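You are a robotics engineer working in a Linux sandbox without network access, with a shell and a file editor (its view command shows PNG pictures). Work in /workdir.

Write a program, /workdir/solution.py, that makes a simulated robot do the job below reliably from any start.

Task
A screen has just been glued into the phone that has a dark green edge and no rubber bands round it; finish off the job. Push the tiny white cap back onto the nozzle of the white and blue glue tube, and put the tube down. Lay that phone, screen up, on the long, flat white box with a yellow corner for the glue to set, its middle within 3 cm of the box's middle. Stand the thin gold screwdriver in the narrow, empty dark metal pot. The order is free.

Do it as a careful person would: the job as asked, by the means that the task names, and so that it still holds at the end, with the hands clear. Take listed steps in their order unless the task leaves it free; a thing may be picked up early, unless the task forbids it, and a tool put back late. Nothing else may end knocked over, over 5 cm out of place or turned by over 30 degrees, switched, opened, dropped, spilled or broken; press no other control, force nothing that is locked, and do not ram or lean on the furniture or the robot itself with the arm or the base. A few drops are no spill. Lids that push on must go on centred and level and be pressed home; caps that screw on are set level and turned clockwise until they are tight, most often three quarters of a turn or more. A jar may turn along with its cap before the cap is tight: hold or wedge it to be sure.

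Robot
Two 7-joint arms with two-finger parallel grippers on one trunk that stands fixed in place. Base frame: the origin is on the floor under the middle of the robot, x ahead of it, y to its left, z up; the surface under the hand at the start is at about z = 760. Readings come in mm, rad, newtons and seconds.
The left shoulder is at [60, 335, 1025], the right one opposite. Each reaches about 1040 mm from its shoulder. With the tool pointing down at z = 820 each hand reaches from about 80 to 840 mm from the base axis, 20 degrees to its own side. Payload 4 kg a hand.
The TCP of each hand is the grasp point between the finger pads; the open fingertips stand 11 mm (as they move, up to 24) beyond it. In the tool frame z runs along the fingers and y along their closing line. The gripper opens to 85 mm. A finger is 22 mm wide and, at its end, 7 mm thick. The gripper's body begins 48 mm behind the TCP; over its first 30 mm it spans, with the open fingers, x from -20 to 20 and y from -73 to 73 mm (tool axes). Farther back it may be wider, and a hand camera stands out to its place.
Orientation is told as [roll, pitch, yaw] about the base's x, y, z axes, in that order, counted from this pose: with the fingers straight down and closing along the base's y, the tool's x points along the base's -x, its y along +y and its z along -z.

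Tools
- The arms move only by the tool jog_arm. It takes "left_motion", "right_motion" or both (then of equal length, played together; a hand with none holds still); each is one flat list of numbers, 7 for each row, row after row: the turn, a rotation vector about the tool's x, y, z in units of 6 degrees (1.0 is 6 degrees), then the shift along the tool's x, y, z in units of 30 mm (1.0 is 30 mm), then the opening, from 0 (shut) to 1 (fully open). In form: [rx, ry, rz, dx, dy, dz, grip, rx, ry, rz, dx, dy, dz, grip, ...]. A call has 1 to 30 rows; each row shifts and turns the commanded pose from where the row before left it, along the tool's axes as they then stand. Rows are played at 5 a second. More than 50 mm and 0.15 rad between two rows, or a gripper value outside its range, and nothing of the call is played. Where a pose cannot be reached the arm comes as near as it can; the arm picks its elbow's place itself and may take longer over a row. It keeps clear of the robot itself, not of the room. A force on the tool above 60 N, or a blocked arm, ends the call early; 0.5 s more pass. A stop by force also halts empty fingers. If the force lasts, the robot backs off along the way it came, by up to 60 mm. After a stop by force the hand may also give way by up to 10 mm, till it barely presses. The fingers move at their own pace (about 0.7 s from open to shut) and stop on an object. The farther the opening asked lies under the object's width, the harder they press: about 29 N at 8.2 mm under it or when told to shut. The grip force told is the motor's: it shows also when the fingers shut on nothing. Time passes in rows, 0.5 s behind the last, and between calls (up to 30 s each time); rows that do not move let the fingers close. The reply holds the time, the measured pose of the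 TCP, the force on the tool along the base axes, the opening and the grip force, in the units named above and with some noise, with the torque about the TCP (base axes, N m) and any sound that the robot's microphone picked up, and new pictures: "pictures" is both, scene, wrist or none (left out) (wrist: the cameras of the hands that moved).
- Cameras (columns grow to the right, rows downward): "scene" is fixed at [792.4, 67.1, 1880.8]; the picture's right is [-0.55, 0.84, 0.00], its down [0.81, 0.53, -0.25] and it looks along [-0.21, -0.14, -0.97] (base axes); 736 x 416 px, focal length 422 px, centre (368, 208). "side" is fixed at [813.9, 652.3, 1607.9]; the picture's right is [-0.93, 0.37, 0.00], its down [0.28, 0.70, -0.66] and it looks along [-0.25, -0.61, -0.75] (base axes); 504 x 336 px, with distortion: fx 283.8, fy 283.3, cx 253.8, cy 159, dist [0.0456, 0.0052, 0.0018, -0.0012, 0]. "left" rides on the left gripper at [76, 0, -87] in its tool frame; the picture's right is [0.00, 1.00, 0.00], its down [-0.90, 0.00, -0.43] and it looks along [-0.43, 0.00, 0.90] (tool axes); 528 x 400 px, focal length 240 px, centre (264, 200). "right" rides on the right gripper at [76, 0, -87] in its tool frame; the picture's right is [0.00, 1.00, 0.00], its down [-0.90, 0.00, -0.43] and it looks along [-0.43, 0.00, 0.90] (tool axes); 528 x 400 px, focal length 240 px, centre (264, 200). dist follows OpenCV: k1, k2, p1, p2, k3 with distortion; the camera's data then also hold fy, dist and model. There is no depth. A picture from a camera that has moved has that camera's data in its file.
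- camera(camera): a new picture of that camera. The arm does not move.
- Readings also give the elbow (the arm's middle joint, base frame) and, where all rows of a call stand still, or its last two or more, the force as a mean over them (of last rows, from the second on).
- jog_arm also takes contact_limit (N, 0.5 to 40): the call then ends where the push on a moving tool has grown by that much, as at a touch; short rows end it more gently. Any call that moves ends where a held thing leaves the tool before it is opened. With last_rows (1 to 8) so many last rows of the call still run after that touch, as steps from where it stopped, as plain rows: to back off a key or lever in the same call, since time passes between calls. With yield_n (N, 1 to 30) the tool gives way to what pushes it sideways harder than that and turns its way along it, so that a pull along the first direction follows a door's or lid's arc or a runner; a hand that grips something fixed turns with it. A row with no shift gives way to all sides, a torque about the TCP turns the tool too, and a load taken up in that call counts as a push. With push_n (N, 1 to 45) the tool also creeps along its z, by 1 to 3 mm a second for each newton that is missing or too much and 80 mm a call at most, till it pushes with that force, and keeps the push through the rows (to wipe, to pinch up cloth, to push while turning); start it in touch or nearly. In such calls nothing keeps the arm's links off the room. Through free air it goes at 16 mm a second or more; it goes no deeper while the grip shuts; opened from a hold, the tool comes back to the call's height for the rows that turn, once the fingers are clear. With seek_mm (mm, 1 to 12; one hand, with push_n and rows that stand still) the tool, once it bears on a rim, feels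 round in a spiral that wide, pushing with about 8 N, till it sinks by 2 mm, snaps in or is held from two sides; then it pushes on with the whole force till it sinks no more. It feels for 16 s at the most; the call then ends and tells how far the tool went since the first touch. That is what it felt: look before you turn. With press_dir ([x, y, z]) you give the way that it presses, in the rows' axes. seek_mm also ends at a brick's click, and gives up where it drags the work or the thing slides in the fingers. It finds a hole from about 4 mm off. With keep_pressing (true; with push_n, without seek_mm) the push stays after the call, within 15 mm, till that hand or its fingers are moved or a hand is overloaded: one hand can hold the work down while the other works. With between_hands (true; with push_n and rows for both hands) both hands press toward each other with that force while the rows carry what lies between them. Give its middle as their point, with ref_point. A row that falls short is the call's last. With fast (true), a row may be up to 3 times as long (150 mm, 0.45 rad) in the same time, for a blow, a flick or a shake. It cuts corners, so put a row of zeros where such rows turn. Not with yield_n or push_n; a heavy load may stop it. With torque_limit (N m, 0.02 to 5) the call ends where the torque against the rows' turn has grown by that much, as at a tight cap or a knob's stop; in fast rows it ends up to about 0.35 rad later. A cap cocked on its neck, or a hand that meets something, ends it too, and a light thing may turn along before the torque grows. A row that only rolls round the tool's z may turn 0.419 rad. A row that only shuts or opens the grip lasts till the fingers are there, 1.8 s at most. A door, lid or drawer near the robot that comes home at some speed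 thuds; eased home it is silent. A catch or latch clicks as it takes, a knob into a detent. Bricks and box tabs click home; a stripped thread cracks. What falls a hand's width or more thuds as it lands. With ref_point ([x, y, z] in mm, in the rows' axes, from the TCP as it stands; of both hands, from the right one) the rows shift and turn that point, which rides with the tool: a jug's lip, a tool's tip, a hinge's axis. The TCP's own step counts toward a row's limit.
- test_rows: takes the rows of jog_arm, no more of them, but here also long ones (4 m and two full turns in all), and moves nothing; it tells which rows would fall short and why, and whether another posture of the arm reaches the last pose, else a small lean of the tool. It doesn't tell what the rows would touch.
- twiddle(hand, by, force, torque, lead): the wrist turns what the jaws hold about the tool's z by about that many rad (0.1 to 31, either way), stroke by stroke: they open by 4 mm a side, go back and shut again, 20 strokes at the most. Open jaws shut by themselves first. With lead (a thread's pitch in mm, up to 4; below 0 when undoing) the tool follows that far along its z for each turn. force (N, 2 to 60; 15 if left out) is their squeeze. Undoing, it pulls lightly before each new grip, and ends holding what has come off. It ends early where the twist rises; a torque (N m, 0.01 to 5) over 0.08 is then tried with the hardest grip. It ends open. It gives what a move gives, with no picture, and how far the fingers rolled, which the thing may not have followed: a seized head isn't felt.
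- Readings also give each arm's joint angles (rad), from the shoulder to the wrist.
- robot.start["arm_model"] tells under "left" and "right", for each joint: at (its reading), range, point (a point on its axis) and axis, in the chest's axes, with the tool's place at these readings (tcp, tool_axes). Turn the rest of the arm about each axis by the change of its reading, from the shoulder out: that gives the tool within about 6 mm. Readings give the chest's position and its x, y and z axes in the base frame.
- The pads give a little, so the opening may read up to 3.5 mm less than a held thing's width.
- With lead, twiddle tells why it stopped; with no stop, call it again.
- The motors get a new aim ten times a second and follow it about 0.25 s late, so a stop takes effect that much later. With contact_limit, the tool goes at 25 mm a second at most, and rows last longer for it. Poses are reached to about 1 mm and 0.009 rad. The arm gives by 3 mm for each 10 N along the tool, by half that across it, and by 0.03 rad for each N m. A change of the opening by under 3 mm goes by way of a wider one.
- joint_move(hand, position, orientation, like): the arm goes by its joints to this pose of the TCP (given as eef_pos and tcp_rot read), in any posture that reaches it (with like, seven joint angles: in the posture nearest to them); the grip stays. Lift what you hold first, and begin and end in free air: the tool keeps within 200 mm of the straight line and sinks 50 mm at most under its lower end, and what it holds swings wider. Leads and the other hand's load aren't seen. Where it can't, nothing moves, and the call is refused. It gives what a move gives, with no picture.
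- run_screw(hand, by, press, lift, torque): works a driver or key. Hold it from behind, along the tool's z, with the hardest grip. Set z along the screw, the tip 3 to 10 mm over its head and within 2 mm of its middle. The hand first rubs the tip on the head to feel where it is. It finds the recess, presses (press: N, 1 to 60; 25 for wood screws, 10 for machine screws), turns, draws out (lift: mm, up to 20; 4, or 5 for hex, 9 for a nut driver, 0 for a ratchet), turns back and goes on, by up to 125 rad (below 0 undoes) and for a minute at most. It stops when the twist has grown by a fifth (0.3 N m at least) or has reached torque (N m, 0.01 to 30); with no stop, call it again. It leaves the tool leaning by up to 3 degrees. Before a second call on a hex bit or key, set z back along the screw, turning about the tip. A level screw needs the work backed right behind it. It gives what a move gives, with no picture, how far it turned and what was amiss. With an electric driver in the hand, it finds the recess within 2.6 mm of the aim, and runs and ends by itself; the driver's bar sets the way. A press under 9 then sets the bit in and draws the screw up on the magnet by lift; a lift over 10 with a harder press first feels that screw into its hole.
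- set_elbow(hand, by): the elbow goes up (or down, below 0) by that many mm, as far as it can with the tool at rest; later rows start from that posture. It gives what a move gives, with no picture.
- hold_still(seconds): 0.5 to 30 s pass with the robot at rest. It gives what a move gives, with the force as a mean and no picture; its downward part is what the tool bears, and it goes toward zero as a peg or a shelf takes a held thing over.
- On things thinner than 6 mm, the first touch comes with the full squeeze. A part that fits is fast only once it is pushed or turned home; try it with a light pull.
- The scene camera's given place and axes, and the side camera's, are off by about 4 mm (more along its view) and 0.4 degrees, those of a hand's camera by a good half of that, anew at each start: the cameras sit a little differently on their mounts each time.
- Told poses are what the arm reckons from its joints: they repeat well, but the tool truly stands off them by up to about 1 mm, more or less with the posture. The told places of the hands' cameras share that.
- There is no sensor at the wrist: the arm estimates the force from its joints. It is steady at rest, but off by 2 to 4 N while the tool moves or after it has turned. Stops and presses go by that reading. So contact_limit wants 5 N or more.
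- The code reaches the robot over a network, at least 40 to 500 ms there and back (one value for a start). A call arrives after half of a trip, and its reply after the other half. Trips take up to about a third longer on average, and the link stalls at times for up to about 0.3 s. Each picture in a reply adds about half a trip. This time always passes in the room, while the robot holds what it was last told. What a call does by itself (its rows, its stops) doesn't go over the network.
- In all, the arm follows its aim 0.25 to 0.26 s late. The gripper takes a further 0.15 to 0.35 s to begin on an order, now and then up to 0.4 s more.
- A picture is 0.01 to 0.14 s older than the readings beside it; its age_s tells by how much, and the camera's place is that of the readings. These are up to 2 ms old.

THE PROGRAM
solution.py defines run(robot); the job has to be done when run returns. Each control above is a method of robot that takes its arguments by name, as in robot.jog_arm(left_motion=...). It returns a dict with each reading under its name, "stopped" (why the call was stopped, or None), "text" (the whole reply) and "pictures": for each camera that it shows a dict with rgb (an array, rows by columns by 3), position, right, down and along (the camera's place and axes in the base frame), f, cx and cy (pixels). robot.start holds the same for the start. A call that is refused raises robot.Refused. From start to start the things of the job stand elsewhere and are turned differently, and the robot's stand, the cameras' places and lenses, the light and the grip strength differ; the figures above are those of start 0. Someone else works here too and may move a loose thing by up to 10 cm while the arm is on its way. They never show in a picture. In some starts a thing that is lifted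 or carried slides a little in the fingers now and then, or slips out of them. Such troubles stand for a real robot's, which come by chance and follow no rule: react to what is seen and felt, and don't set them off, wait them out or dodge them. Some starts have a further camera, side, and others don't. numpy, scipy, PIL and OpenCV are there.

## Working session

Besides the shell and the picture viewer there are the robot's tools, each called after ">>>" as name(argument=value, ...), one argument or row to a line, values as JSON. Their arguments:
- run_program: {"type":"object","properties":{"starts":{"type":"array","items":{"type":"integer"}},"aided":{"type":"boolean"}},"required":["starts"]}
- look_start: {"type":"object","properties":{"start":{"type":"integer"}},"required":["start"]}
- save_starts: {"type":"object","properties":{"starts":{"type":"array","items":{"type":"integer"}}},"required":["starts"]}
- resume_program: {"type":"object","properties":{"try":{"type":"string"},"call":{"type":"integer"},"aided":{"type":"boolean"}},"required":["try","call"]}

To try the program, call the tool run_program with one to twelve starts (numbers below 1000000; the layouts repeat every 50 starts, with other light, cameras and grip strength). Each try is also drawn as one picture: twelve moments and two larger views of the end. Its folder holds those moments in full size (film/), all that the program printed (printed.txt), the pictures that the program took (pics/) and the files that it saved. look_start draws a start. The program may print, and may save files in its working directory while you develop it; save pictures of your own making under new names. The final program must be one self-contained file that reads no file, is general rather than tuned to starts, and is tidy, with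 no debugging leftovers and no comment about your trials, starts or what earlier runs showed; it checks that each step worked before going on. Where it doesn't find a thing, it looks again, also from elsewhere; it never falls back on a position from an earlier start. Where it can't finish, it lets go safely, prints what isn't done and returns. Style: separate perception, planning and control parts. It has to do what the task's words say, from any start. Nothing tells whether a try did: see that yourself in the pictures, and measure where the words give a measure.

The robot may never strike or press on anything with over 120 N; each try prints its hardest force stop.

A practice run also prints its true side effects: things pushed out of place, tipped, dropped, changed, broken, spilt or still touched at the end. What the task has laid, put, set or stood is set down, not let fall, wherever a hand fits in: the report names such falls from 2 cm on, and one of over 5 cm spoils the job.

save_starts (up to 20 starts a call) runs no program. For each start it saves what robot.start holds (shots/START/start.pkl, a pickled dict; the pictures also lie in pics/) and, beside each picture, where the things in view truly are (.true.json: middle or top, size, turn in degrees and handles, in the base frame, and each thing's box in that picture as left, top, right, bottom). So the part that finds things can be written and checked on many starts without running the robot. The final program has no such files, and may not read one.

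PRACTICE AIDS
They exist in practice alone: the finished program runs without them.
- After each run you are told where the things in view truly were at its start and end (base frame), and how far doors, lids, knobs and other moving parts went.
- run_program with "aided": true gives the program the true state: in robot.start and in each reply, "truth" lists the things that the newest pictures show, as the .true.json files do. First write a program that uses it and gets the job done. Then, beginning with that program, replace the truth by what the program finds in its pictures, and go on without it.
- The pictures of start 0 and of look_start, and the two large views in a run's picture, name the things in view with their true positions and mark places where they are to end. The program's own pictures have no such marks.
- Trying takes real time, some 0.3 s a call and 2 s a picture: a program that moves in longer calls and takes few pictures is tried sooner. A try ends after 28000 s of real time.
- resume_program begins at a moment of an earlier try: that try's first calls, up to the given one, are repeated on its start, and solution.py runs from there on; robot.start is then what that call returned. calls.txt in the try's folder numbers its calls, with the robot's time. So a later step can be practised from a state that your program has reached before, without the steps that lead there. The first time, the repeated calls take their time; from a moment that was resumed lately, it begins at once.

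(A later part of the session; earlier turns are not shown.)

```bash
cd /workdir; cat src/20_kin.py src/22_plan.py
```

```text
# ======================================================================================================
# Planning
# ======================================================================================================

class Kinematics:
    """Forward and inverse kinematics of one arm, for many poses at once."""

    REST = np.array([0.0, 0.8, 0.0, 1.1, 0.0, 1.2, 0.0])
    LEAST_BEND = 0.33

    def __init__(self, model, chest):
        self.at = np.array(model["at"])
        self.limits = np.array(model["range"])
        self.limits[3, 0] = self.LEAST_BEND - 0.1
        self.points = apply(chest, model["point"])
        self.axes = unit(np.array(model["axis"]) @ chest[:3, :3].T)
        tool_axes = np.array(model["tool_axes"])
        self.tool = chest @ frame(model["tcp"], axes_from(tool_axes[2], tool_axes[0]))
        self.shoulder = self.points[1]

    def forward(self, joints):
        """Tool poses, and the points and axes of the joints, for rows of joint angles."""
        moved = np.tile(np.eye(4), (len(joints), 1, 1))
        points, axes = [], []
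        for point, axis, angles in zip(self.points, self.axes, (joints - self.at).T):
            points.append(moved[:, :3, :3] @ point + moved[:, :3, 3])
            axes.append(moved[:, :3, :3] @ axis)
            step = np.tile(np.eye(4), (len(joints), 1, 1))
            step[:, :3, :3] = Rotation.from_rotvec(np.outer(angles, axis)).as_matrix()
            step[:, :3, 3] = point - step[:, :3, :3] @ point
            moved = moved @ step
        return moved @ self.tool, np.stack(points, 1), np.stack(axes, 1)

    def solve(self, targets):
        """Joint angles with the elbow up, and how far they stay from their limits (below 0: out of reach)."""
        targets = np.asarray(targets).reshape(-1, 4, 4)
        joints = np.tile(self.REST, (len(targets), 1))
        for _ in range(30):
            tool, points, axes = self.forward(joints)
            error = np.hstack([(targets[:, :3, 3] - tool[:, :3, 3]) / 300,
                               turn_vector(targets[:, :3, :3] @ tool[:, :3, :3].transpose(0, 2, 1))])
            jacobian = np.concatenate([np.cross(axes, tool[:, None, :3, 3] - points) / 300, axes], 2)
            normal = jacobian @ jacobian.transpose(0, 2, 1) + np.diag([1e-4, 1e-4, 1, 1e-4, 1e-4, 1e-4, 1e-4])
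            pull = (jacobian @ error[:, :, None])[:, :, 0]
            pull[:, 2] -= joints[:, 2]
            step = np.linalg.solve(normal, pull[:, :, None])[:, :, 0]
            step /= np.maximum(1, np.abs(step[:, :6]).max(1, keepdims=True) / 0.4)
            joints += step
            joints[:, :6] = np.clip(joints[:, :6], *self.limits[:6].T)
            joints[:, 6] = wrap(joints[:, 6])
        margin = np.minimum(joints - self.limits[:, 0], self.limits[:, 1] - joints).min(1) - 0.1
        margin[np.linalg.norm(error, axis=1) > 0.004] = -1
        return joints, margin

    def yaw_between(self, start, end):
        """The turn about the vertical that the tool makes when the joints go straight from start to end."""
        tool = self.forward(np.linspace(start, end, 25))[0][:, :3, :3]
        return turn_vector(tool[1:] @ tool[:-1].transpose(0, 2, 1))[:, 2].sum()


def straight_path(start, end, yaw_hint=0.0):
    """Poses along a straight line, turning about the vertical in the sense that is nearest to the hint."""
    _, _, qz, qw = Rotation.from_matrix(end[:3, :3] @ start[:3, :3].T).as_quat()
    yaw = yaw_hint + wrap(2 * np.arctan2(qz, qw) - yaw_hint)
    lean = turn_vector(turn(Z, -yaw) @ end[:3, :3] @ start[:3, :3].T)
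    way = end[:3, 3] - start[:3, 3]
    count = 1 + int(max(np.linalg.norm(way) / 30, np.hypot(yaw, np.linalg.norm(lean)) / 0.13))
    return [frame(start[:3, 3] + way * s, turn(Z, yaw * s) @ Rotation.from_rotvec(lean * s).as_matrix() @ start[:3, :3])
            for s in np.linspace(0, 1, count + 1)]


def timed(path, step):
    """The path as runs of up to 30 rows, each of which speeds up and slows down gently."""
    gaps = np.array([pose_gap(a, b) for a, b in zip(path, path[1:])])
    progress = np.concatenate([[0], np.cumsum(np.maximum(gaps[:, 0] / step, gaps[:, 1] / 0.13) + 1e-6)])
    turning = Slerp(progress, Rotation.from_matrix(np.array(path)[:, :3, :3]))
    bounds = np.linspace(0, progress[-1], 2 + int(progress[-1] / 25))
    runs = []
    for first, last in zip(bounds, bounds[1:]):
        count = int(np.ceil(last - first + min(3, 2 * np.sqrt(last - first))))
        speeds = np.minimum(np.minimum(np.arange(count), np.arange(count)[::-1]) + 1, 4)
        stations = np.minimum(first + (last - first) * np.cumsum([*speeds, 0]) / speeds.sum(), last)
        places = np.column_stack([np.interp(stations, progress, row) for row in np.array(path)[:, :3, 3].T])
        runs.append([frame(*pose) for pose in zip(places, turning(stations).as_matrix())])
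    return runs


@functools.lru_cache(maxsize=64)
def hand_points(gap):
    """Points that fill the finger pads, and points that fill the rest of the hand."""
    clouds = []
    for part in hand_parts(gap):
        for axis in range(3):
            near, far = part.take(0, axis), part.take(1, axis)
            count = 2 + int(np.linalg.norm(far - near, axis=-1).max() / (6 if len(clouds) < 2 else 16))
            part = np.linspace(near, far, count, axis=axis)
        clouds.append(part.reshape(-1, 3))
    return np.vstack(clouds[:2]), np.vstack(clouds[2:])


def leaning(yaw, lean):
    """The tool pointing down and leaning towards this heading, with its camera on that side."""
    return axes_from(heading(yaw) * np.sin(lean) - Z * np.cos(lean), heading(yaw))


def pinch_pose(spot, yaw, lean, width, lowest):
    """The tool pose whose pads hold the spot squarely, with the fingertips ending at the height lowest."""
    rotation, slope = leaning(yaw, lean), max(abs(lean), 1e-3)
    depth = spot[2] - lowest
    towards = np.sign(lean) if lean else 1.0
    middle = (min(22 * np.cos(slope), depth / np.tan(slope)) - depth * np.tan(slope)) / 2
    corner = spot - heading(yaw) * towards * middle - Z * depth
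    return frame(corner - rotation @ [-11 * towards, 0, finger_reach(width)], rotation)


@dataclass
class Grip:
    """How a kind of thing is held: its width there, the range of gaps that mean it is held, the opening to come
    with, and the fingertips' height over its support."""
    width: float
    least: float
    most: float
    opening: float
    floor: float


# Thin things are taken with the fingertips aimed this far up, so that they surely rest on the bench.
TOUCH_DOWN = -2.3
GRIPS = {"tube": Grip(35, 15, 45, 56, 2.0), "cap": Grip(10.5, 4, 14, 30, 3.0),
         "driver": Grip(7, 2.5, 12, 26, TOUCH_DOWN), "phone": Grip(74, 60, 79, 85, -0.3)}
HOVER = 60.0


@dataclass
class Grasp:
    side: str
    tool: np.ndarray
    thing: Thing
    cost: float

    def tool_for(self, thing_pose):
        return thing_pose @ np.linalg.inv(self.thing.pose) @ self.tool

    def load(self, thing, tool):
        """The thing in the tool frame after the fingers, really standing at tool, have centred and squared it."""
        pose = np.linalg.inv(self.tool) @ self.thing.pose
        pose[[0, 2], 3] = apply(np.linalg.inv(tool), thing.centre)[[0, 2]]
        return thing.at(pose)


@dataclass
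class Push:
    side: str
    start: np.ndarray
    way: np.ndarray
    outcome: Thing


class Planner:
    """Chooses grasps, places and paths that the arms reach and that keep clear of what is on the bench."""

    REACH = 715.0
    HAND_LENGTH = 309.5
    SIDE_LIMIT = 650.0

    def __init__(self, kinematics, bench):
        self.kinematics, self.bench = kinematics, bench

    def clearance(self, tool, gap, ignore=(), load=None, side_limit=SIDE_LIMIT):
        """The least distance from the hand, and from points that it carries, to the things around."""
        pads, body = (apply(tool, cloud) for cloud in hand_points(gap))
        points = np.vstack([pads, body] + ([] if load is None else [apply(tool, load)]))
        if np.abs(points[:, 1]).max() > side_limit:
            return -np.inf
        return min(self.bench.distance(points, ignore), 2 * (body[:, 2].min() - BENCH_Z - TOUCH_DOWN))

    def costs(self, side, tools, gap, ignore=(), rise=HOVER, least=5.0):
        """What each tool pose costs, coming down on it from this much higher; infinite where it can't be taken."""
        tools = np.array(tools)
        raised = tools.copy()
        raised[:, 2, 3] += rise
        joints, margin = self.kinematics[side].solve(np.concatenate([tools, raised]))
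        margin = np.minimum(margin, 2.75 - np.abs(joints[:, 6])).reshape(2, -1).min(0)
        crossing = -OUTWARD[side] * np.stack([tools[:, 1, 3], tools[:, 1, 3] - self.HAND_LENGTH * tools[:, 1, 2]])
        costs = np.full(len(tools), np.inf)
        for k in np.flatnonzero((margin > 0) & (crossing[0] < 290) & (crossing[1] < 270)):
            room = min(self.clearance(shifted(tools[k], Z * up), gap, ignore) for up in (0, 30))
            if room > least:
                costs[k] = 2 * max(0, 0.3 - margin[k]) + max(0, 20 - room) / 12 + max(0, crossing[:, k].max()) / 500
        return costs

    def within_reach(self, side, tool):
        """The pose, drawn level towards the shoulder as far as is needed to reach it."""
        arm = tool[:3, 3] - tool[:3, 2] * self.HAND_LENGTH - self.kinematics[side].shoulder
        excess = np.linalg.norm(arm[:2]) - np.sqrt(max(self.REACH ** 2 - arm[2] ** 2, 0))
        return shifted(tool, -unit(arm * [1, 1, 0]) * max(excess, 0))

    def overhead(self, side, tool):
        """The pose, raised well over everything on the bench."""
        return self.within_reach(side, shifted(tool, Z * max(0, BENCH_Z + 230 - tool[2, 3])))

    @staticmethod
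    def parking(side):
        return frame([440, OUTWARD[side] * 430, BENCH_Z + 240], leaning(0, 0.2))

    def route(self, side, start, joints, end, gap, load=None, ignore=()):
        """The lowest clear path between two poses that keeps the wrist within its range, or None."""
        kinematics = self.kinematics[side]
        hint = kinematics.yaw_between(joints, kinematics.solve(end)[0][0])
        cloud = np.vstack([*hand_points(gap)] + ([] if load is None else [load]))
        level = straight_path(start, end, hint)
        far = pose_gap(start, end)[0] > 60 or pose_gap(start, end)[1] > 0.3
        floor = BENCH_Z + (25 if load is not None or not far else 115)
        for lift in range(0, 161, 20):
            lows = np.array([apply(pose, cloud)[:, 2].min() for pose in level])
            path = [self.within_reach(side, shifted(pose, Z * max(0, floor + lift - low)))
                    for pose, low in zip(level, lows)]
            *rooms, first, last = (self.clearance(pose, gap, ignore, load, self.SIDE_LIMIT + 30)
                                   for pose in path + [start, end])
            if min(rooms) > (25 if far else min(15, first - 1, last - 1)):
                return path + [end]
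        return None

    def grasps(self, thing, sides, along, yaws, leans, liked_lean):
        """The grasps of a thing at a spot along its length, best first. Leans are in degrees."""
        grip = GRIPS[thing.name]
        spot = thing.centre + thing.axis * along
        support = thing.corners()[:, 2].min() if thing.name == "phone" else BENCH_Z
        choices = list(itertools.product(yaws, leans))
        lowest = support + (TOUCH_DOWN if thing.name == "cap" and not thing.upright else grip.floor)
        tools = [pinch_pose(spot, yaw, np.radians(lean), grip.width, lowest) for yaw, lean in choices]
        ignore = [thing.name] + (["box"] if support > BENCH_Z + 5 else [])
        found = [Grasp(side, tool, thing, cost + abs(lean - liked_lean) / 60)
                 for side in sides
                 for tool, (_, lean), cost in zip(tools, choices, self.costs(side, tools, grip.opening, ignore, least=3))
                 if cost < np.inf]
        return sorted(found, key=lambda grasp: grasp.cost)

    def middle_grasps(self, thing):
        """Any grasp across a thing, as near to its middle as there is room for."""
        yaws = thing.yaw + np.radians(range(0, 360, 45 if thing.upright else 180))
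        for along in {"tube": (10, 25, -8), "driver": (-12, 6, -36), "phone": (0, 22, -22), "cap": (0,)}[thing.name]:
            grasps = self.grasps(thing, SIDES, along, yaws, range(-15, 51, 5), 0)
            if grasps:
                return grasps
        return []

    def tube_grasp(self, tube):
        """A grasp for the left hand that leaves the nozzle free and in its camera's view, or None."""
        return next(iter(self.grasps(tube, ["left"], 10, [tube.yaw + np.pi], range(0, 41, 5), 15)), None)

    def cap_grasp(self, cap):
        """A grasp for the right hand that leaves the mouth free, or None."""
        if cap.upright:
            grasps = self.grasps(cap, ["right"], 0, np.radians(range(0, 360, 15)), range(0, 31, 5), -30)
        else:
            grasps = self.grasps(cap, ["right"], 0, [cap.yaw], range(30, 51, 5), 50)
        return next(iter(grasps), None)

    def driver_grasps(self, driver):
        """Grasps at the handle's end, with the tip in the camera's view."""
        return self.grasps(driver, SIDES, -36, [driver.yaw], range(20, 51, 5), 30)

    def placement(self, grasp, targets, ignore=(), rise=HOVER):
        """The best of the (thing's pose, cost) targets for this grasp, as (cost, thing's pose)."""
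        tools = [grasp.tool_for(pose) for pose, _ in targets]
        costs = self.costs(grasp.side, tools, GRIPS[grasp.thing.name].opening, [grasp.thing.name, *ignore], rise)
        costs += [cost for _, cost in targets]
        return costs.min(), targets[costs.argmin()][0]

    def transfer(self, grasps, place):
        """The grasp that is best both for picking and for the placement that place(grasp) finds, or None."""
        totals = [grasp.cost + place(grasp)[0] for grasp in grasps]
        return grasps[int(np.argmin(totals))] if totals and min(totals) < np.inf else None

    def into_pot(self, grasp):
        pot = self.bench["pot"]
        targets = [(Thing.standing("driver", pot.centre, yaw, BENCH_Z + POT_FLOOR).pose, 0.0)
                   for yaw in np.radians(range(0, 360, 12))]
        return self.placement(grasp, targets, ["pot"], rise=95)

    def onto_box(self, grasp):
        box = self.bench["box"]
        targets = [(Thing.lying("phone", box.centre, box.yaw + off, BENCH_Z + box.size[2]).pose,
                    1.5 * abs(wrap(off, np.pi))) for off in np.radians(range(0, 360, 6))]
        return self.placement(grasp, targets, ["box"], rise=45)

    def driver_grasp(self, driver):
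        return self.transfer(self.driver_grasps(driver), self.into_pot)

    def phone_grasp(self, phone):
        return self.transfer(self.middle_grasps(phone), self.onto_box)

    def meeting(self, tube_grasp, cap_grasp):
        """Where the tube is held out and how the cap comes onto it, as the poses of the two when joined.

        The left hand can wait there while the right hand takes the cap.
        """
        best, least = None, np.inf
        spins = np.radians(range(-180, 180, 15))
        for dx, y, height, rise in itertools.product((110, 60, 160), (-10, 50, -70, 120, -140, 190), (85, 130),
                                                     np.radians([30, 45, 15])):
            nozzle = np.array([0, -np.cos(rise), np.sin(rise)])
            mouth = np.array([self.bench.near_edge + dx, y, BENCH_Z + height])
            tube = frame(mouth - nozzle * SIZES["tube"][0] / 2, turn(Z, -np.pi / 2) @ turn(Y, -rise))
            left = tube_grasp.tool_for(tube)
            cost = (abs(dx - 110) + abs(y + 10) + height - 85) / 200 + abs(rise - np.radians(30))
            if cost >= least or self.bench.distance(tube_grasp.thing.at(tube).points(), ["tube", "cap"]) < 12:
                continue
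            if min(hands_apart(left, shifted(cap_grasp.tool, Z * up), mouth) for up in (0, HOVER)) < 40:
                continue
            cost += self.costs("left", [left], GRIPS["tube"].opening, ["tube", "cap"], rise=20, least=20)[0]
            if cost >= least:
                continue
            caps = [cap_seat(tube) @ frame([0, 0, 0], turn(X, spin)) for spin in spins]
            rights = [cap_grasp.tool_for(cap) for cap in caps]
            costs = sum(self.costs("right", [shifted(tool, nozzle * back) for tool in rights], GRIPS["cap"].opening,
                                   ["tube", "cap"], rise=20, least=15) for back in (0, 60))
            costs += [cost + 1 - tool[0, 0] for tool in rights]
            for k in np.argsort(costs):
                if costs[k] < least and hands_apart(left, rights[k]) > 12:
                    best, least = (tube, caps[k]), costs[k]
        if best is None:
            raise Trouble("there is no place for the two hands to meet")
        return best

    @staticmethod
    def cap_tool(tube, cap_grasp, back, offset=(0, 0)):
        """The tool pose that holds the cap's mouth in line with the nozzle, this far before its seat."""
        cap = cap_grasp.thing
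        rotation = axes_from(-tube.axis, cap.pose[:3, 1]) @ axes_from(X, Y).T
        centre = apply(tube.pose, [(tube.size[0] + cap.size[0]) / 2 + back, *offset])
        return cap_grasp.tool_for(frame(centre, rotation))

    def free_places(self, thing, yaws, near):
        """The thing as it would rest on free places of the bench, those near this point first."""
        spots = [(self.bench.near_edge + depth, y) for depth in range(70, 221, 30) for y in range(-420, 421, 30)]
        spots.sort(key=lambda spot: np.linalg.norm(spot - near[:2]))
        places = (thing.resting(spot, yaw) for spot, yaw in itertools.product(spots, yaws))
        return (place for place in places if self.bench.has_room(place, 22))

    def relocation(self, thing, suits):
        """A grasp and a free place on the bench from which the thing can be taken as suits(thing) demands."""
        grasps = self.middle_grasps(thing)
        near = 0.7 * np.array([self.bench.near_edge + 110, 0, BENCH_Z]) + 0.3 * thing.centre
        yaws = np.radians([0] if thing.upright else [45, 0, 90, 135, 180, 225, 270, 315])
        for goal in itertools.islice(self.free_places(thing, yaws, near), 200 if grasps else 0):
            if suits(goal):
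                grasp = self.transfer(grasps, lambda grasp: self.placement(grasp, [(goal.pose, 0.0)]))
                if grasp:
                    return grasp, goal
        return None

    def unblocking(self, thing):
        """The relocation of a neighbour that keeps the hands from this thing, or None."""
        for name in sorted(GRIPS.keys() & self.bench.things.keys() - {thing.name}):
            neighbour = self.bench[name]
            if neighbour.distance(thing.points()).min() < 70:
                others = {key: other for key, other in self.bench.things.items() if key != name}
                freed = Planner(self.kinematics, replace(self.bench, things=others))
                if freed.middle_grasps(thing) or freed.push(thing, freed.middle_grasps):
                    relocation = self.relocation(neighbour, lambda goal: thing.distance(goal.points()).min() > 110)
                    if relocation:
                        return relocation
        return None

    def near_home(self, grasp, home):
        """The best placement of a thing on, or just beside, the place where it used to rest."""
        targets = []
        for dx, dy, off in itertools.product((0, -18, 18), (0, -18, 18), (0, -0.2, 0.2)):
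            place = home.resting(home.centre + [dx, dy, 0], home.yaw + off)
            if self.bench.distance(place.points(), [home.name]) > 8:
                targets.append((place.pose, np.hypot(dx, dy) / 30 + 2 * abs(off)))
        return self.placement(grasp, targets) if targets else (np.inf, None)

    def anywhere(self, grasp, origin):
        """A pose in which a held thing can be put down: where it came from, or else on a free place nearby."""
        cost, pose = self.near_home(grasp, origin)
        places = self.free_places(origin, origin.yaw + np.radians([0, 45, -45, 90, -90]), grasp.thing.centre)
        while cost == np.inf:
            targets = [(place.pose, k / 20) for k, place in enumerate(itertools.islice(places, 20))]
            if not targets:
                return origin.pose
            cost, pose = self.placement(grasp, targets)
        return pose

    def push(self, thing, suits):
        """A pull on the far side of a lying thing, with shut fingers, after which it suits or is at least nearer."""
        across = thing.pose[:3, 1] * -np.sign(thing.pose[0, 1])
        length, width, height = thing.size
        fallback = None
        for distance, share in itertools.product((25, 40, 55, 70, 90, 110), (0.7, -0.7, 0.4, -0.4, 0.0)):
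            touch = thing.centre + heading(thing.yaw) * share * length / 2 - across * width / 2
            sweep = slide(thing, touch, across * distance)
            if not all(self.bench.has_room(stage, 6, margin=0) for stage in sweep):
                continue
            done = suits(sweep[-1]) and suits(sweep[-2])
            if not done and fallback and sweep[-1].centre[0] >= fallback.outcome.centre[0]:
                continue
            push = self.push_from(touch, across, distance, sweep[-1])
            if push and done:
                return push
            fallback = push or fallback
        return fallback

    def push_from(self, touch, across, distance, outcome):
        yaw, run_up = np.arctan2(-across[1], -across[0]), 12.0
        choices = list(itertools.product(np.radians([0, 15, -15, 30, -30]), np.radians(range(0, 51, 5))))
        tools = []
        for off, lean in choices:
            rotation = leaning(yaw + off, lean)
            corner = touch - across * (run_up + 6 * np.tan(lean) + 7 * abs(np.sin(off)))
            tools.append(frame([*corner[:2], BENCH_Z + 2] - rotation @ [-11, 0, finger_reach(0)], rotation))
        way = across * (distance + run_up)
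        best, least = None, np.inf
        for side in SIDES:
            costs = (self.costs(side, tools, 0, [outcome.name]) + [abs(off) + lean for off, lean in choices]
                     + self.costs(side, [shifted(tool, way) for tool in tools], 0, [outcome.name]))
            if costs.min() < least:
                best, least = Push(side, tools[costs.argmin()], way, outcome), costs.min()
        return best


def hands_apart(left, right, *left_load):
    """The least distance between the hand that holds the tube and the hand that is open for the cap."""
    clouds = [apply(tool, np.vstack(hand_points(gap)))
              for tool, gap in ((left, GRIPS["tube"].width), (right, GRIPS["cap"].opening))]
    return spatial.cKDTree(np.vstack([clouds[0], *left_load])).query(clouds[1])[0].min()


def slide(thing, touch, way):
    """The stages that a flat thing passes when one point of it is pushed along the bench."""
    steps = int(np.linalg.norm(way) / 8) + 1
    gyration = (0.38 * np.hypot(*thing.size[:2])) ** 2
    grabbed = apply(np.linalg.inv(thing.pose), touch)
    stages = [thing]
    for _ in range(steps):
        now = stages[-1]
        lever = now.pose[:3, :3] @ grabbed
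        sideways = np.array([-lever[1], lever[0]])
        shift = np.linalg.solve(np.eye(2) + np.outer(sideways, sideways) / gyration, way[:2] / steps)
        stages.append(Thing.lying(thing.name, now.centre[:2] + shift, now.yaw + sideways @ shift / gyration))
    return stages
```

```bash
cd /workdir; cat src/30_control.py src/40_job.py
```

```text
# ======================================================================================================
# Control
# ======================================================================================================

class Hand:
    """One arm with its gripper. It keeps track of the commanded pose, from which the robot counts its rows."""

    def __init__(self, rig, side):
        self.rig, self.side = rig, side
        self.aim = self.pose
        self.opening = FULL_GAP
        self.load = None

    def reading(self, name):
        return self.rig.readings[f"{self.side}_{name}"]

    @property
    def pose(self):
        rotation = Rotation.from_euler("xyz", self.reading("tcp_rot")).as_matrix() @ TOOL_DOWN
        return frame(self.reading("eef_pos"), rotation)

    @property
    def gap(self):
        return self.reading("finger_gap")

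    @property
    def joints(self):
        return np.array(self.reading("joint angles"))

    @property
    def held(self):
        """The thing in the fingers, in the base frame."""
        return self.load.at(self.pose @ self.load.pose)

    @held.setter
    def held(self, thing):
        self.load = thing.at(np.linalg.inv(self.pose) @ thing.pose)

    @property
    def grasp(self):
        return Grasp(self.side, self.pose, self.held, 0.0)

    def is_at(self, pose, within):
        distance, angle = pose_gap(self.pose, pose)
        return distance < within and angle < within / 100

    def play(self, poses, **options):
        """Plays one run of rows. Returns whether it went on to its end."""
        rows = []
        for before, after in zip([self.aim] + poses, poses):
            step = np.linalg.inv(before) @ after
            rows += [*turn_vector(step[:3, :3]) / np.radians(6), *step[:3, 3] / 30, self.opening / FULL_GAP]
        reply = self.rig.call("jog_arm", pictures="none", **{f"{self.side}_motion": np.array(rows).tolist()}, **options)
        if not reply["stopped"] and not self.is_at(poses[-1], 2.5):
            self.rig.call("hold_still", seconds=0.5)
        ended = not reply["stopped"] and ("contact_limit" in options or self.is_at(poses[-1], 8))
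        self.aim = poses[-1] if ended else self.pose
        self.rig.check_loads()
        return ended

    def follow(self, path, step=40.0):
        """Follows a path through free air, where any standing error shows how the commanded pose really lies."""
        if not all(self.play(run) for run in timed([self.aim] + path, step)):
            return False
        self.aim = between(self.aim, self.pose, 0.3 if self.is_at(self.aim, 1.5) else 0.8)
        return True

    def move(self, target, step=25.0):
        for _ in range(2):
            if not self.follow([target], step):
                raise Trouble(f"the {self.side} arm was held up")
            if self.is_at(target, 1.5):
                return

    def feel(self, target, limit=8.0):
        """Moves slowly until the target is reached or something is touched. Returns whether it touched."""
        return not all(self.play(run, contact_limit=limit) for run in timed([self.aim, target], 8.0))

    def set_opening(self, gap):
        self.opening = gap
        self.play([self.aim] * 3)

    def release(self):
        opening, self.load = GRIPS[self.load.name].opening, None
        self.set_opening(opening)

    def change_posture(self, target):
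        """Goes to a pose by the joints, ending with the elbow up. Returns whether there was a way."""
        angles = Rotation.from_matrix(target[:3, :3] @ TOOL_DOWN).as_euler("xyz")
        joints = self.rig.kinematics[self.side].solve(target)[0][0]
        try:
            self.rig.call("joint_move", hand=self.side, position=target[:3, 3].tolist(),
                          orientation=angles.tolist(), like=joints.tolist())
        except self.rig.robot.Refused:
            return False
        self.aim = self.pose
        self.rig.check_loads()
        return True


class Rig:
    """The link to the robot, with its latest readings."""

    def __init__(self, robot):
        self.robot, self.readings, self.sounds = robot, dict(robot.start), []
        chest = frame(robot.start["chest position"], np.array(robot.start["chest axes"]).T)
        self.kinematics = {side: Kinematics(robot.start["arm_model"][side], chest) for side in SIDES}
        self.hands = {side: Hand(self, side) for side in SIDES}

    def call(self, control, **arguments):
        reply = getattr(self.robot, control)(**arguments)
        self.readings.update(reply)
        self.sounds += re.findall(r"\w+", str(reply.get("heard", "")))
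        if reply.get("stopped"):
            for hand in self.hands.values():
                hand.aim = hand.pose
        return reply

    def check_loads(self):
        for hand in self.hands.values():
            if hand.load and hand.gap < GRIPS[hand.load.name].least:
                thing, hand.load = hand.held, None
                raise Slip(thing)

    def picture(self, camera):
        return self.call("camera", camera=camera)["pictures"][camera]


# ======================================================================================================
# The job
# ======================================================================================================

class Worker:
    """Looks, travels, picks and puts, and keeps the knowledge of the bench up to date while it does."""

    # Where a hand's camera is taken to look over the bench: y on its own side, and the tool's lean in degrees.
    VIEWPOINTS = ((130, 25.5), (265, 42), (400, 25.5))
    # Each new survey is made from somewhere else.
    SURVEY_SHIFTS = ((0, 0, 0), (45, -60, -45), (-10, 55, -25), (70, 20, -70))

    def __init__(self, robot):
        self.rig = Rig(robot)
        self.hands = self.rig.hands
        self.bench = Bench()
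        self.planner = Planner(self.rig.kinematics, self.bench)
        self.eyes = Eyes(self.bench)
        self.survey_shifts = itertools.cycle(self.SURVEY_SHIFTS)
        self.origins = {}

    def look(self, camera):
        hands = {side: (hand.pose, hand.gap) for side, hand in self.hands.items()}
        return self.eyes.view(camera, self.rig.picture(camera), hands)

    def survey(self):
        """Looks over the whole bench, again and again while something is missing."""
        for _ in range(3):
            shift, views = np.array(next(self.survey_shifts)), [self.look("scene")]
            self.eyes.find_near_edge(views)
            for side, hand in self.hands.items():
                for y, lean in self.VIEWPOINTS:
                    rotation = leaning(0, np.radians(lean))
                    camera = (shift + [self.bench.near_edge + 40, y, BENCH_Z + 345]) * [1, OUTWARD[side], 1]
                    self.travel(hand, frame(camera - rotation @ CAMERA_MOUNT, rotation))
                    views.append(self.look(side))
                self.park(hand)
            self.eyes.survey(views)
            if not self.bench.missing:
                return

    def check(self, name, hand):
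        """The thing as the hand's camera now sees it."""
        thing = self.eyes.find_again(self.bench[name], [self.look(hand.side)])
        if thing is None:
            raise Trouble(f"the {name} is not where it was")
        self.bench.things[name] = thing
        return thing

    def regard_load(self, hand):
        """Finds out how the held thing now sits in the fingers."""
        hand.held = self.eyes.find_held(hand.held, hand.pose, [self.look(hand.side)])

    def travel(self, hand, target, ignore=()):
        load = hand.load.points() if hand.load else None
        gap = hand.gap if hand.load else max(hand.gap, hand.opening)
        for _ in range(2):
            path = self.planner.route(hand.side, hand.aim, hand.joints, target, gap, load, ignore)
            if path is None:
                raise Trouble(f"the {hand.side} hand has no clear way")
            if hand.follow(path):
                return
            if self.rig.readings["stopped"]:
                break
            hand.follow([self.planner.overhead(hand.side, hand.aim)])
            hand.change_posture(self.planner.overhead(hand.side, target))
        raise Trouble(f"the {hand.side} arm was held up")

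    def park(self, hand):
        target = self.planner.parking(hand.side)
        if not hand.is_at(target, 10):
            self.travel(hand, target)
        if hand.opening < FULL_GAP:
            hand.set_opening(FULL_GAP)
        if abs(hand.joints[2]) > 0.6:
            hand.change_posture(target)

    def hand_for(self, side, opening):
        """The hand of this side, with the other one out of its way unless that is holding something."""
        for other in self.hands.values():
            if other.side != side and not other.load:
                self.park(other)
        self.hands[side].opening = opening
        return self.hands[side]

    def pick(self, grasp):
        name, grip = grasp.thing.name, GRIPS[grasp.thing.name]
        hand = self.hand_for(grasp.side, grip.opening)
        self.travel(hand, shifted(grasp.tool, Z * HOVER))
        hand.move(shifted(grasp.tool_for(self.check(name, hand).pose), Z * 25))
        thing = self.check(name, hand)
        tool = grasp.tool_for(thing.pose)
        hand.feel(tool)
        if not hand.is_at(tool, 5):
            raise Trouble(f"the fingers did not get down beside the {name}")
        hand.set_opening(0)
        if not grip.least < hand.gap < grip.most:
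            hand.set_opening(grip.opening)
            raise Trouble(f"the fingers did not close on the {name}")
        hand.load = grasp.load(thing, hand.pose)
        self.origins[name] = self.bench.things.pop(name)
        hand.move(shifted(hand.aim, Z * 35), step=12)
        return hand

    def put(self, hand, pose, ignore=()):
        self.travel(hand, shifted(hand.grasp.tool_for(pose), Z * 28), ignore)
        self.lower(hand, pose)

    def lower(self, hand, pose):
        """Feels down until the held thing rests in this pose, lets go of it and rises."""
        thing, tool = hand.held.at(pose), hand.grasp.tool_for(pose)
        hand.feel(shifted(tool, -Z * 1.5), limit=7)
        if not hand.is_at(tool, 18):
            raise Trouble(f"something is in the way of the {thing.name}")
        hand.release()
        self.bench.things[thing.name] = thing
        hand.move(shifted(hand.aim, Z * HOVER))

    def grasp_for(self, name, plan):
        """What plan(thing) finds, once the thing has been moved or drawn to where it finds something."""
        planner = self.planner
        for _ in range(6):
            thing = self.bench[name]
            if grasp := plan(thing):
                return grasp
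            relocation = planner.relocation(thing, plan)
            if not relocation and (push := planner.push(thing, plan if name == "phone" else planner.middle_grasps)):
                self.draw_near(push)
            elif relocation := relocation or planner.unblocking(thing):
                self.put(self.pick(relocation[0]), relocation[1].pose)
            else:
                break
        raise Trouble(f"the {name} is out of reach")

    def draw_near(self, push):
        name, hand = push.outcome.name, self.hand_for(push.side, 0)
        self.travel(hand, shifted(push.start, Z * 25))
        hand.feel(push.start)
        if not hand.is_at(push.start, 4):
            raise Trouble(f"the fingers did not get down behind the {name}")
        hand.feel(shifted(push.start, push.way), limit=20)
        hand.move(shifted(hand.aim, -unit(push.way) * 4))
        hand.move(shifted(hand.aim, Z * HOVER))
        self.park(hand)
        self.survey()

    def recover(self, trouble):
        """Sets down whatever is held, away from where something has fallen, and parks both hands."""
        for _ in range(4):
            if isinstance(trouble, Slip):
                self.bench.clutter.append(Thing("fallen", frame([*trouble.thing.centre[:2], BENCH_Z]), (180, 180, 24)))
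            try:
                for hand in sorted(self.hands.values(), key=lambda hand: (bool(hand.load), hand.side == "left")):
                    if hand.load:
                        self.put(hand, self.planner.anywhere(hand.grasp, self.origins[hand.load.name]))
                    self.park(hand)
                return
            except Trouble as next_trouble:
                trouble = next_trouble
                for hand in self.hands.values():
                    hand.follow([self.planner.within_reach(hand.side, shifted(hand.aim, Z * 20))])


class Job(Worker):
    """The steps of the job, each with the test that tells whether it is done."""

    TRIES = 6
    # Where the cap is tried, across the nozzle, when it does not go on at once.
    CAP_SEARCH = ((0, 0), (0, 0), (0, 4.5), (0, -4.5), (4.5, 0), (-4.5, 0))

    def __init__(self, robot):
        super().__init__(robot)
        self.tube_home = None

    def cap_tube(self):
        planner, left, right = self.planner, self.hands["left"], self.hands["right"]
        self.grasp_for("cap", planner.cap_grasp)
        self.pick(self.grasp_for("tube", planner.tube_grasp))
        cap_grasp = planner.cap_grasp(self.bench["cap"])
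        tube, cap = planner.meeting(left.grasp, cap_grasp)
        self.travel(left, left.grasp.tool_for(tube))
        self.pick(cap_grasp)
        self.join(left, right, cap)
        self.bench.capped = self.eyes.cap_is_on(left.held, [self.look("left")])
        self.park(right)
        self.put(left, planner.anywhere(left.grasp, self.tube_home))

    def join(self, left, right, seat):
        """Pushes the cap onto the nozzle and lets go of it once it holds."""
        over_bench, rest = right.aim, left.aim
        for offset in self.CAP_SEARCH:
            if not right.is_at(over_bench, 5):
                self.travel(right, over_bench)
            self.regard_load(right)
            self.travel(right, shifted(right.grasp.tool_for(seat), -seat[:3, 0] * 60))
            self.regard_load(left)
            axis, start = left.held.axis, self.planner.cap_tool(left.held, right.grasp, 17, offset)
            try:
                right.move(shifted(start, axis * 15))
                right.move(start)
                self.rig.sounds.clear()
                if right.feel(shifted(start, -axis * 58), limit=17) and self.holds(left, right, axis):
                    right.release()
                    return
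            finally:
                right.follow([shifted(start, axis * 40)], step=12)
            left.move(rest)
        raise Trouble("the cap would not snap onto the nozzle")

    def holds(self, left, right, axis):
        """Whether the tube comes along with a light pull on the cap."""
        left_before, right_before = left.pose, right.aim
        right.feel(shifted(right_before, axis * 5), limit=20)
        came = (left.pose - left_before)[:3, 3] @ axis
        right.feel(right_before, limit=20)
        return "pop" not in self.rig.sounds and came > (1.0 if "snap" in self.rig.sounds else 3.0)

    def stand_driver(self):
        hand = self.pick(self.grasp_for("driver", self.planner.driver_grasp))
        cost, pose = self.planner.into_pot(hand.grasp)
        if cost == np.inf:
            raise Trouble("the pot is out of reach")
        self.travel(hand, shifted(hand.grasp.tool_for(pose), Z * 95))
        for height in (80, None):
            pose[:2, 3] = self.check("pot", hand).centre[:2]
            self.regard_load(hand)
            if height:
                hand.move(shifted(hand.grasp.tool_for(pose), Z * height))
        tool = hand.grasp.tool_for(pose)
        hand.move(shifted(tool, Z * 80))
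        hand.feel(shifted(tool, -Z * 4), limit=6)
        if not hand.is_at(tool, 15):
            raise Trouble("the screwdriver did not go down into the pot")
        self.check("pot", hand)
        hand.release()
        hand.move(shifted(hand.aim, Z * 25 - hand.aim[:3, 2] * 35), step=12)
        self.bench.potted = self.eyes.driver_is_in(self.bench["pot"], [self.look(hand.side)])
        hand.move(shifted(hand.aim, Z * 40))

    def lay_phone(self):
        hand = self.pick(self.grasp_for("phone", self.planner.phone_grasp))
        cost, pose = self.planner.onto_box(hand.grasp)
        if cost == np.inf:
            raise Trouble("the box is out of reach")
        self.travel(hand, shifted(hand.grasp.tool_for(pose), Z * 28), ["box"])
        hand.move(shifted(hand.grasp.tool_for(pose), Z * 12))
        self.regard_load(hand)
        pose[:2, 3] = self.check("box", hand).centre[:2]
        self.lower(hand, pose)

    def return_tube(self):
        def place(grasp):
            return self.planner.near_home(grasp, self.tube_home)

        hand = self.pick(self.grasp_for("tube", lambda tube: self.planner.transfer(self.planner.middle_grasps(tube), place)))
        self.put(hand, self.planner.anywhere(hand.grasp, self.tube_home))

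    def phone_is_on_box(self):
        phone, box = (self.bench.things.get(name) for name in ("phone", "box"))
        return bool(phone and box) and np.linalg.norm(phone.centre - box.centre - Z * 13) < 22

    def tube_is_home(self):
        tube, home = self.bench.things.get("tube"), self.tube_home
        return not (tube and home) or (np.linalg.norm(tube.centre - home.centre) < 38 and tube.axis @ home.axis > 0.93)

    def run(self):
        steps = {"the cap is not on the tube": (lambda: self.bench.capped, self.cap_tube),
                 "the screwdriver is not in the pot": (lambda: self.bench.potted, self.stand_driver),
                 "the phone is not on the box": (self.phone_is_on_box, self.lay_phone),
                 "the tube is not back in its place": (self.tube_is_home, self.return_tube)}
        tries = dict.fromkeys(steps, 0)
        for hand in self.hands.values():
            if not hand.change_posture(self.planner.parking(hand.side)):
                self.park(hand)
        for _ in range(self.TRIES * len(steps)):
            try:
                self.survey()
                self.tube_home = self.tube_home or self.bench.things.get("tube")
                pending = [fault for fault, (done, _) in steps.items() if not done() and tries[fault] < self.TRIES]
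                if not pending:
                    break
                for fault in sorted(pending, key=lambda fault: tries[fault] // 3):
                    tries[fault] += 1
                    steps[fault][1]()
                for hand in self.hands.values():
                    self.park(hand)
            except Trouble as trouble:
                print(f"Trying again: {trouble}.")
                self.recover(trouble)
        faults = [fault for fault, (done, _) in steps.items() if not done()]
        print("Not done: " + "; ".join(faults) + "." if faults else "The job is done.")


def run(robot):
    Job(robot).run()
```

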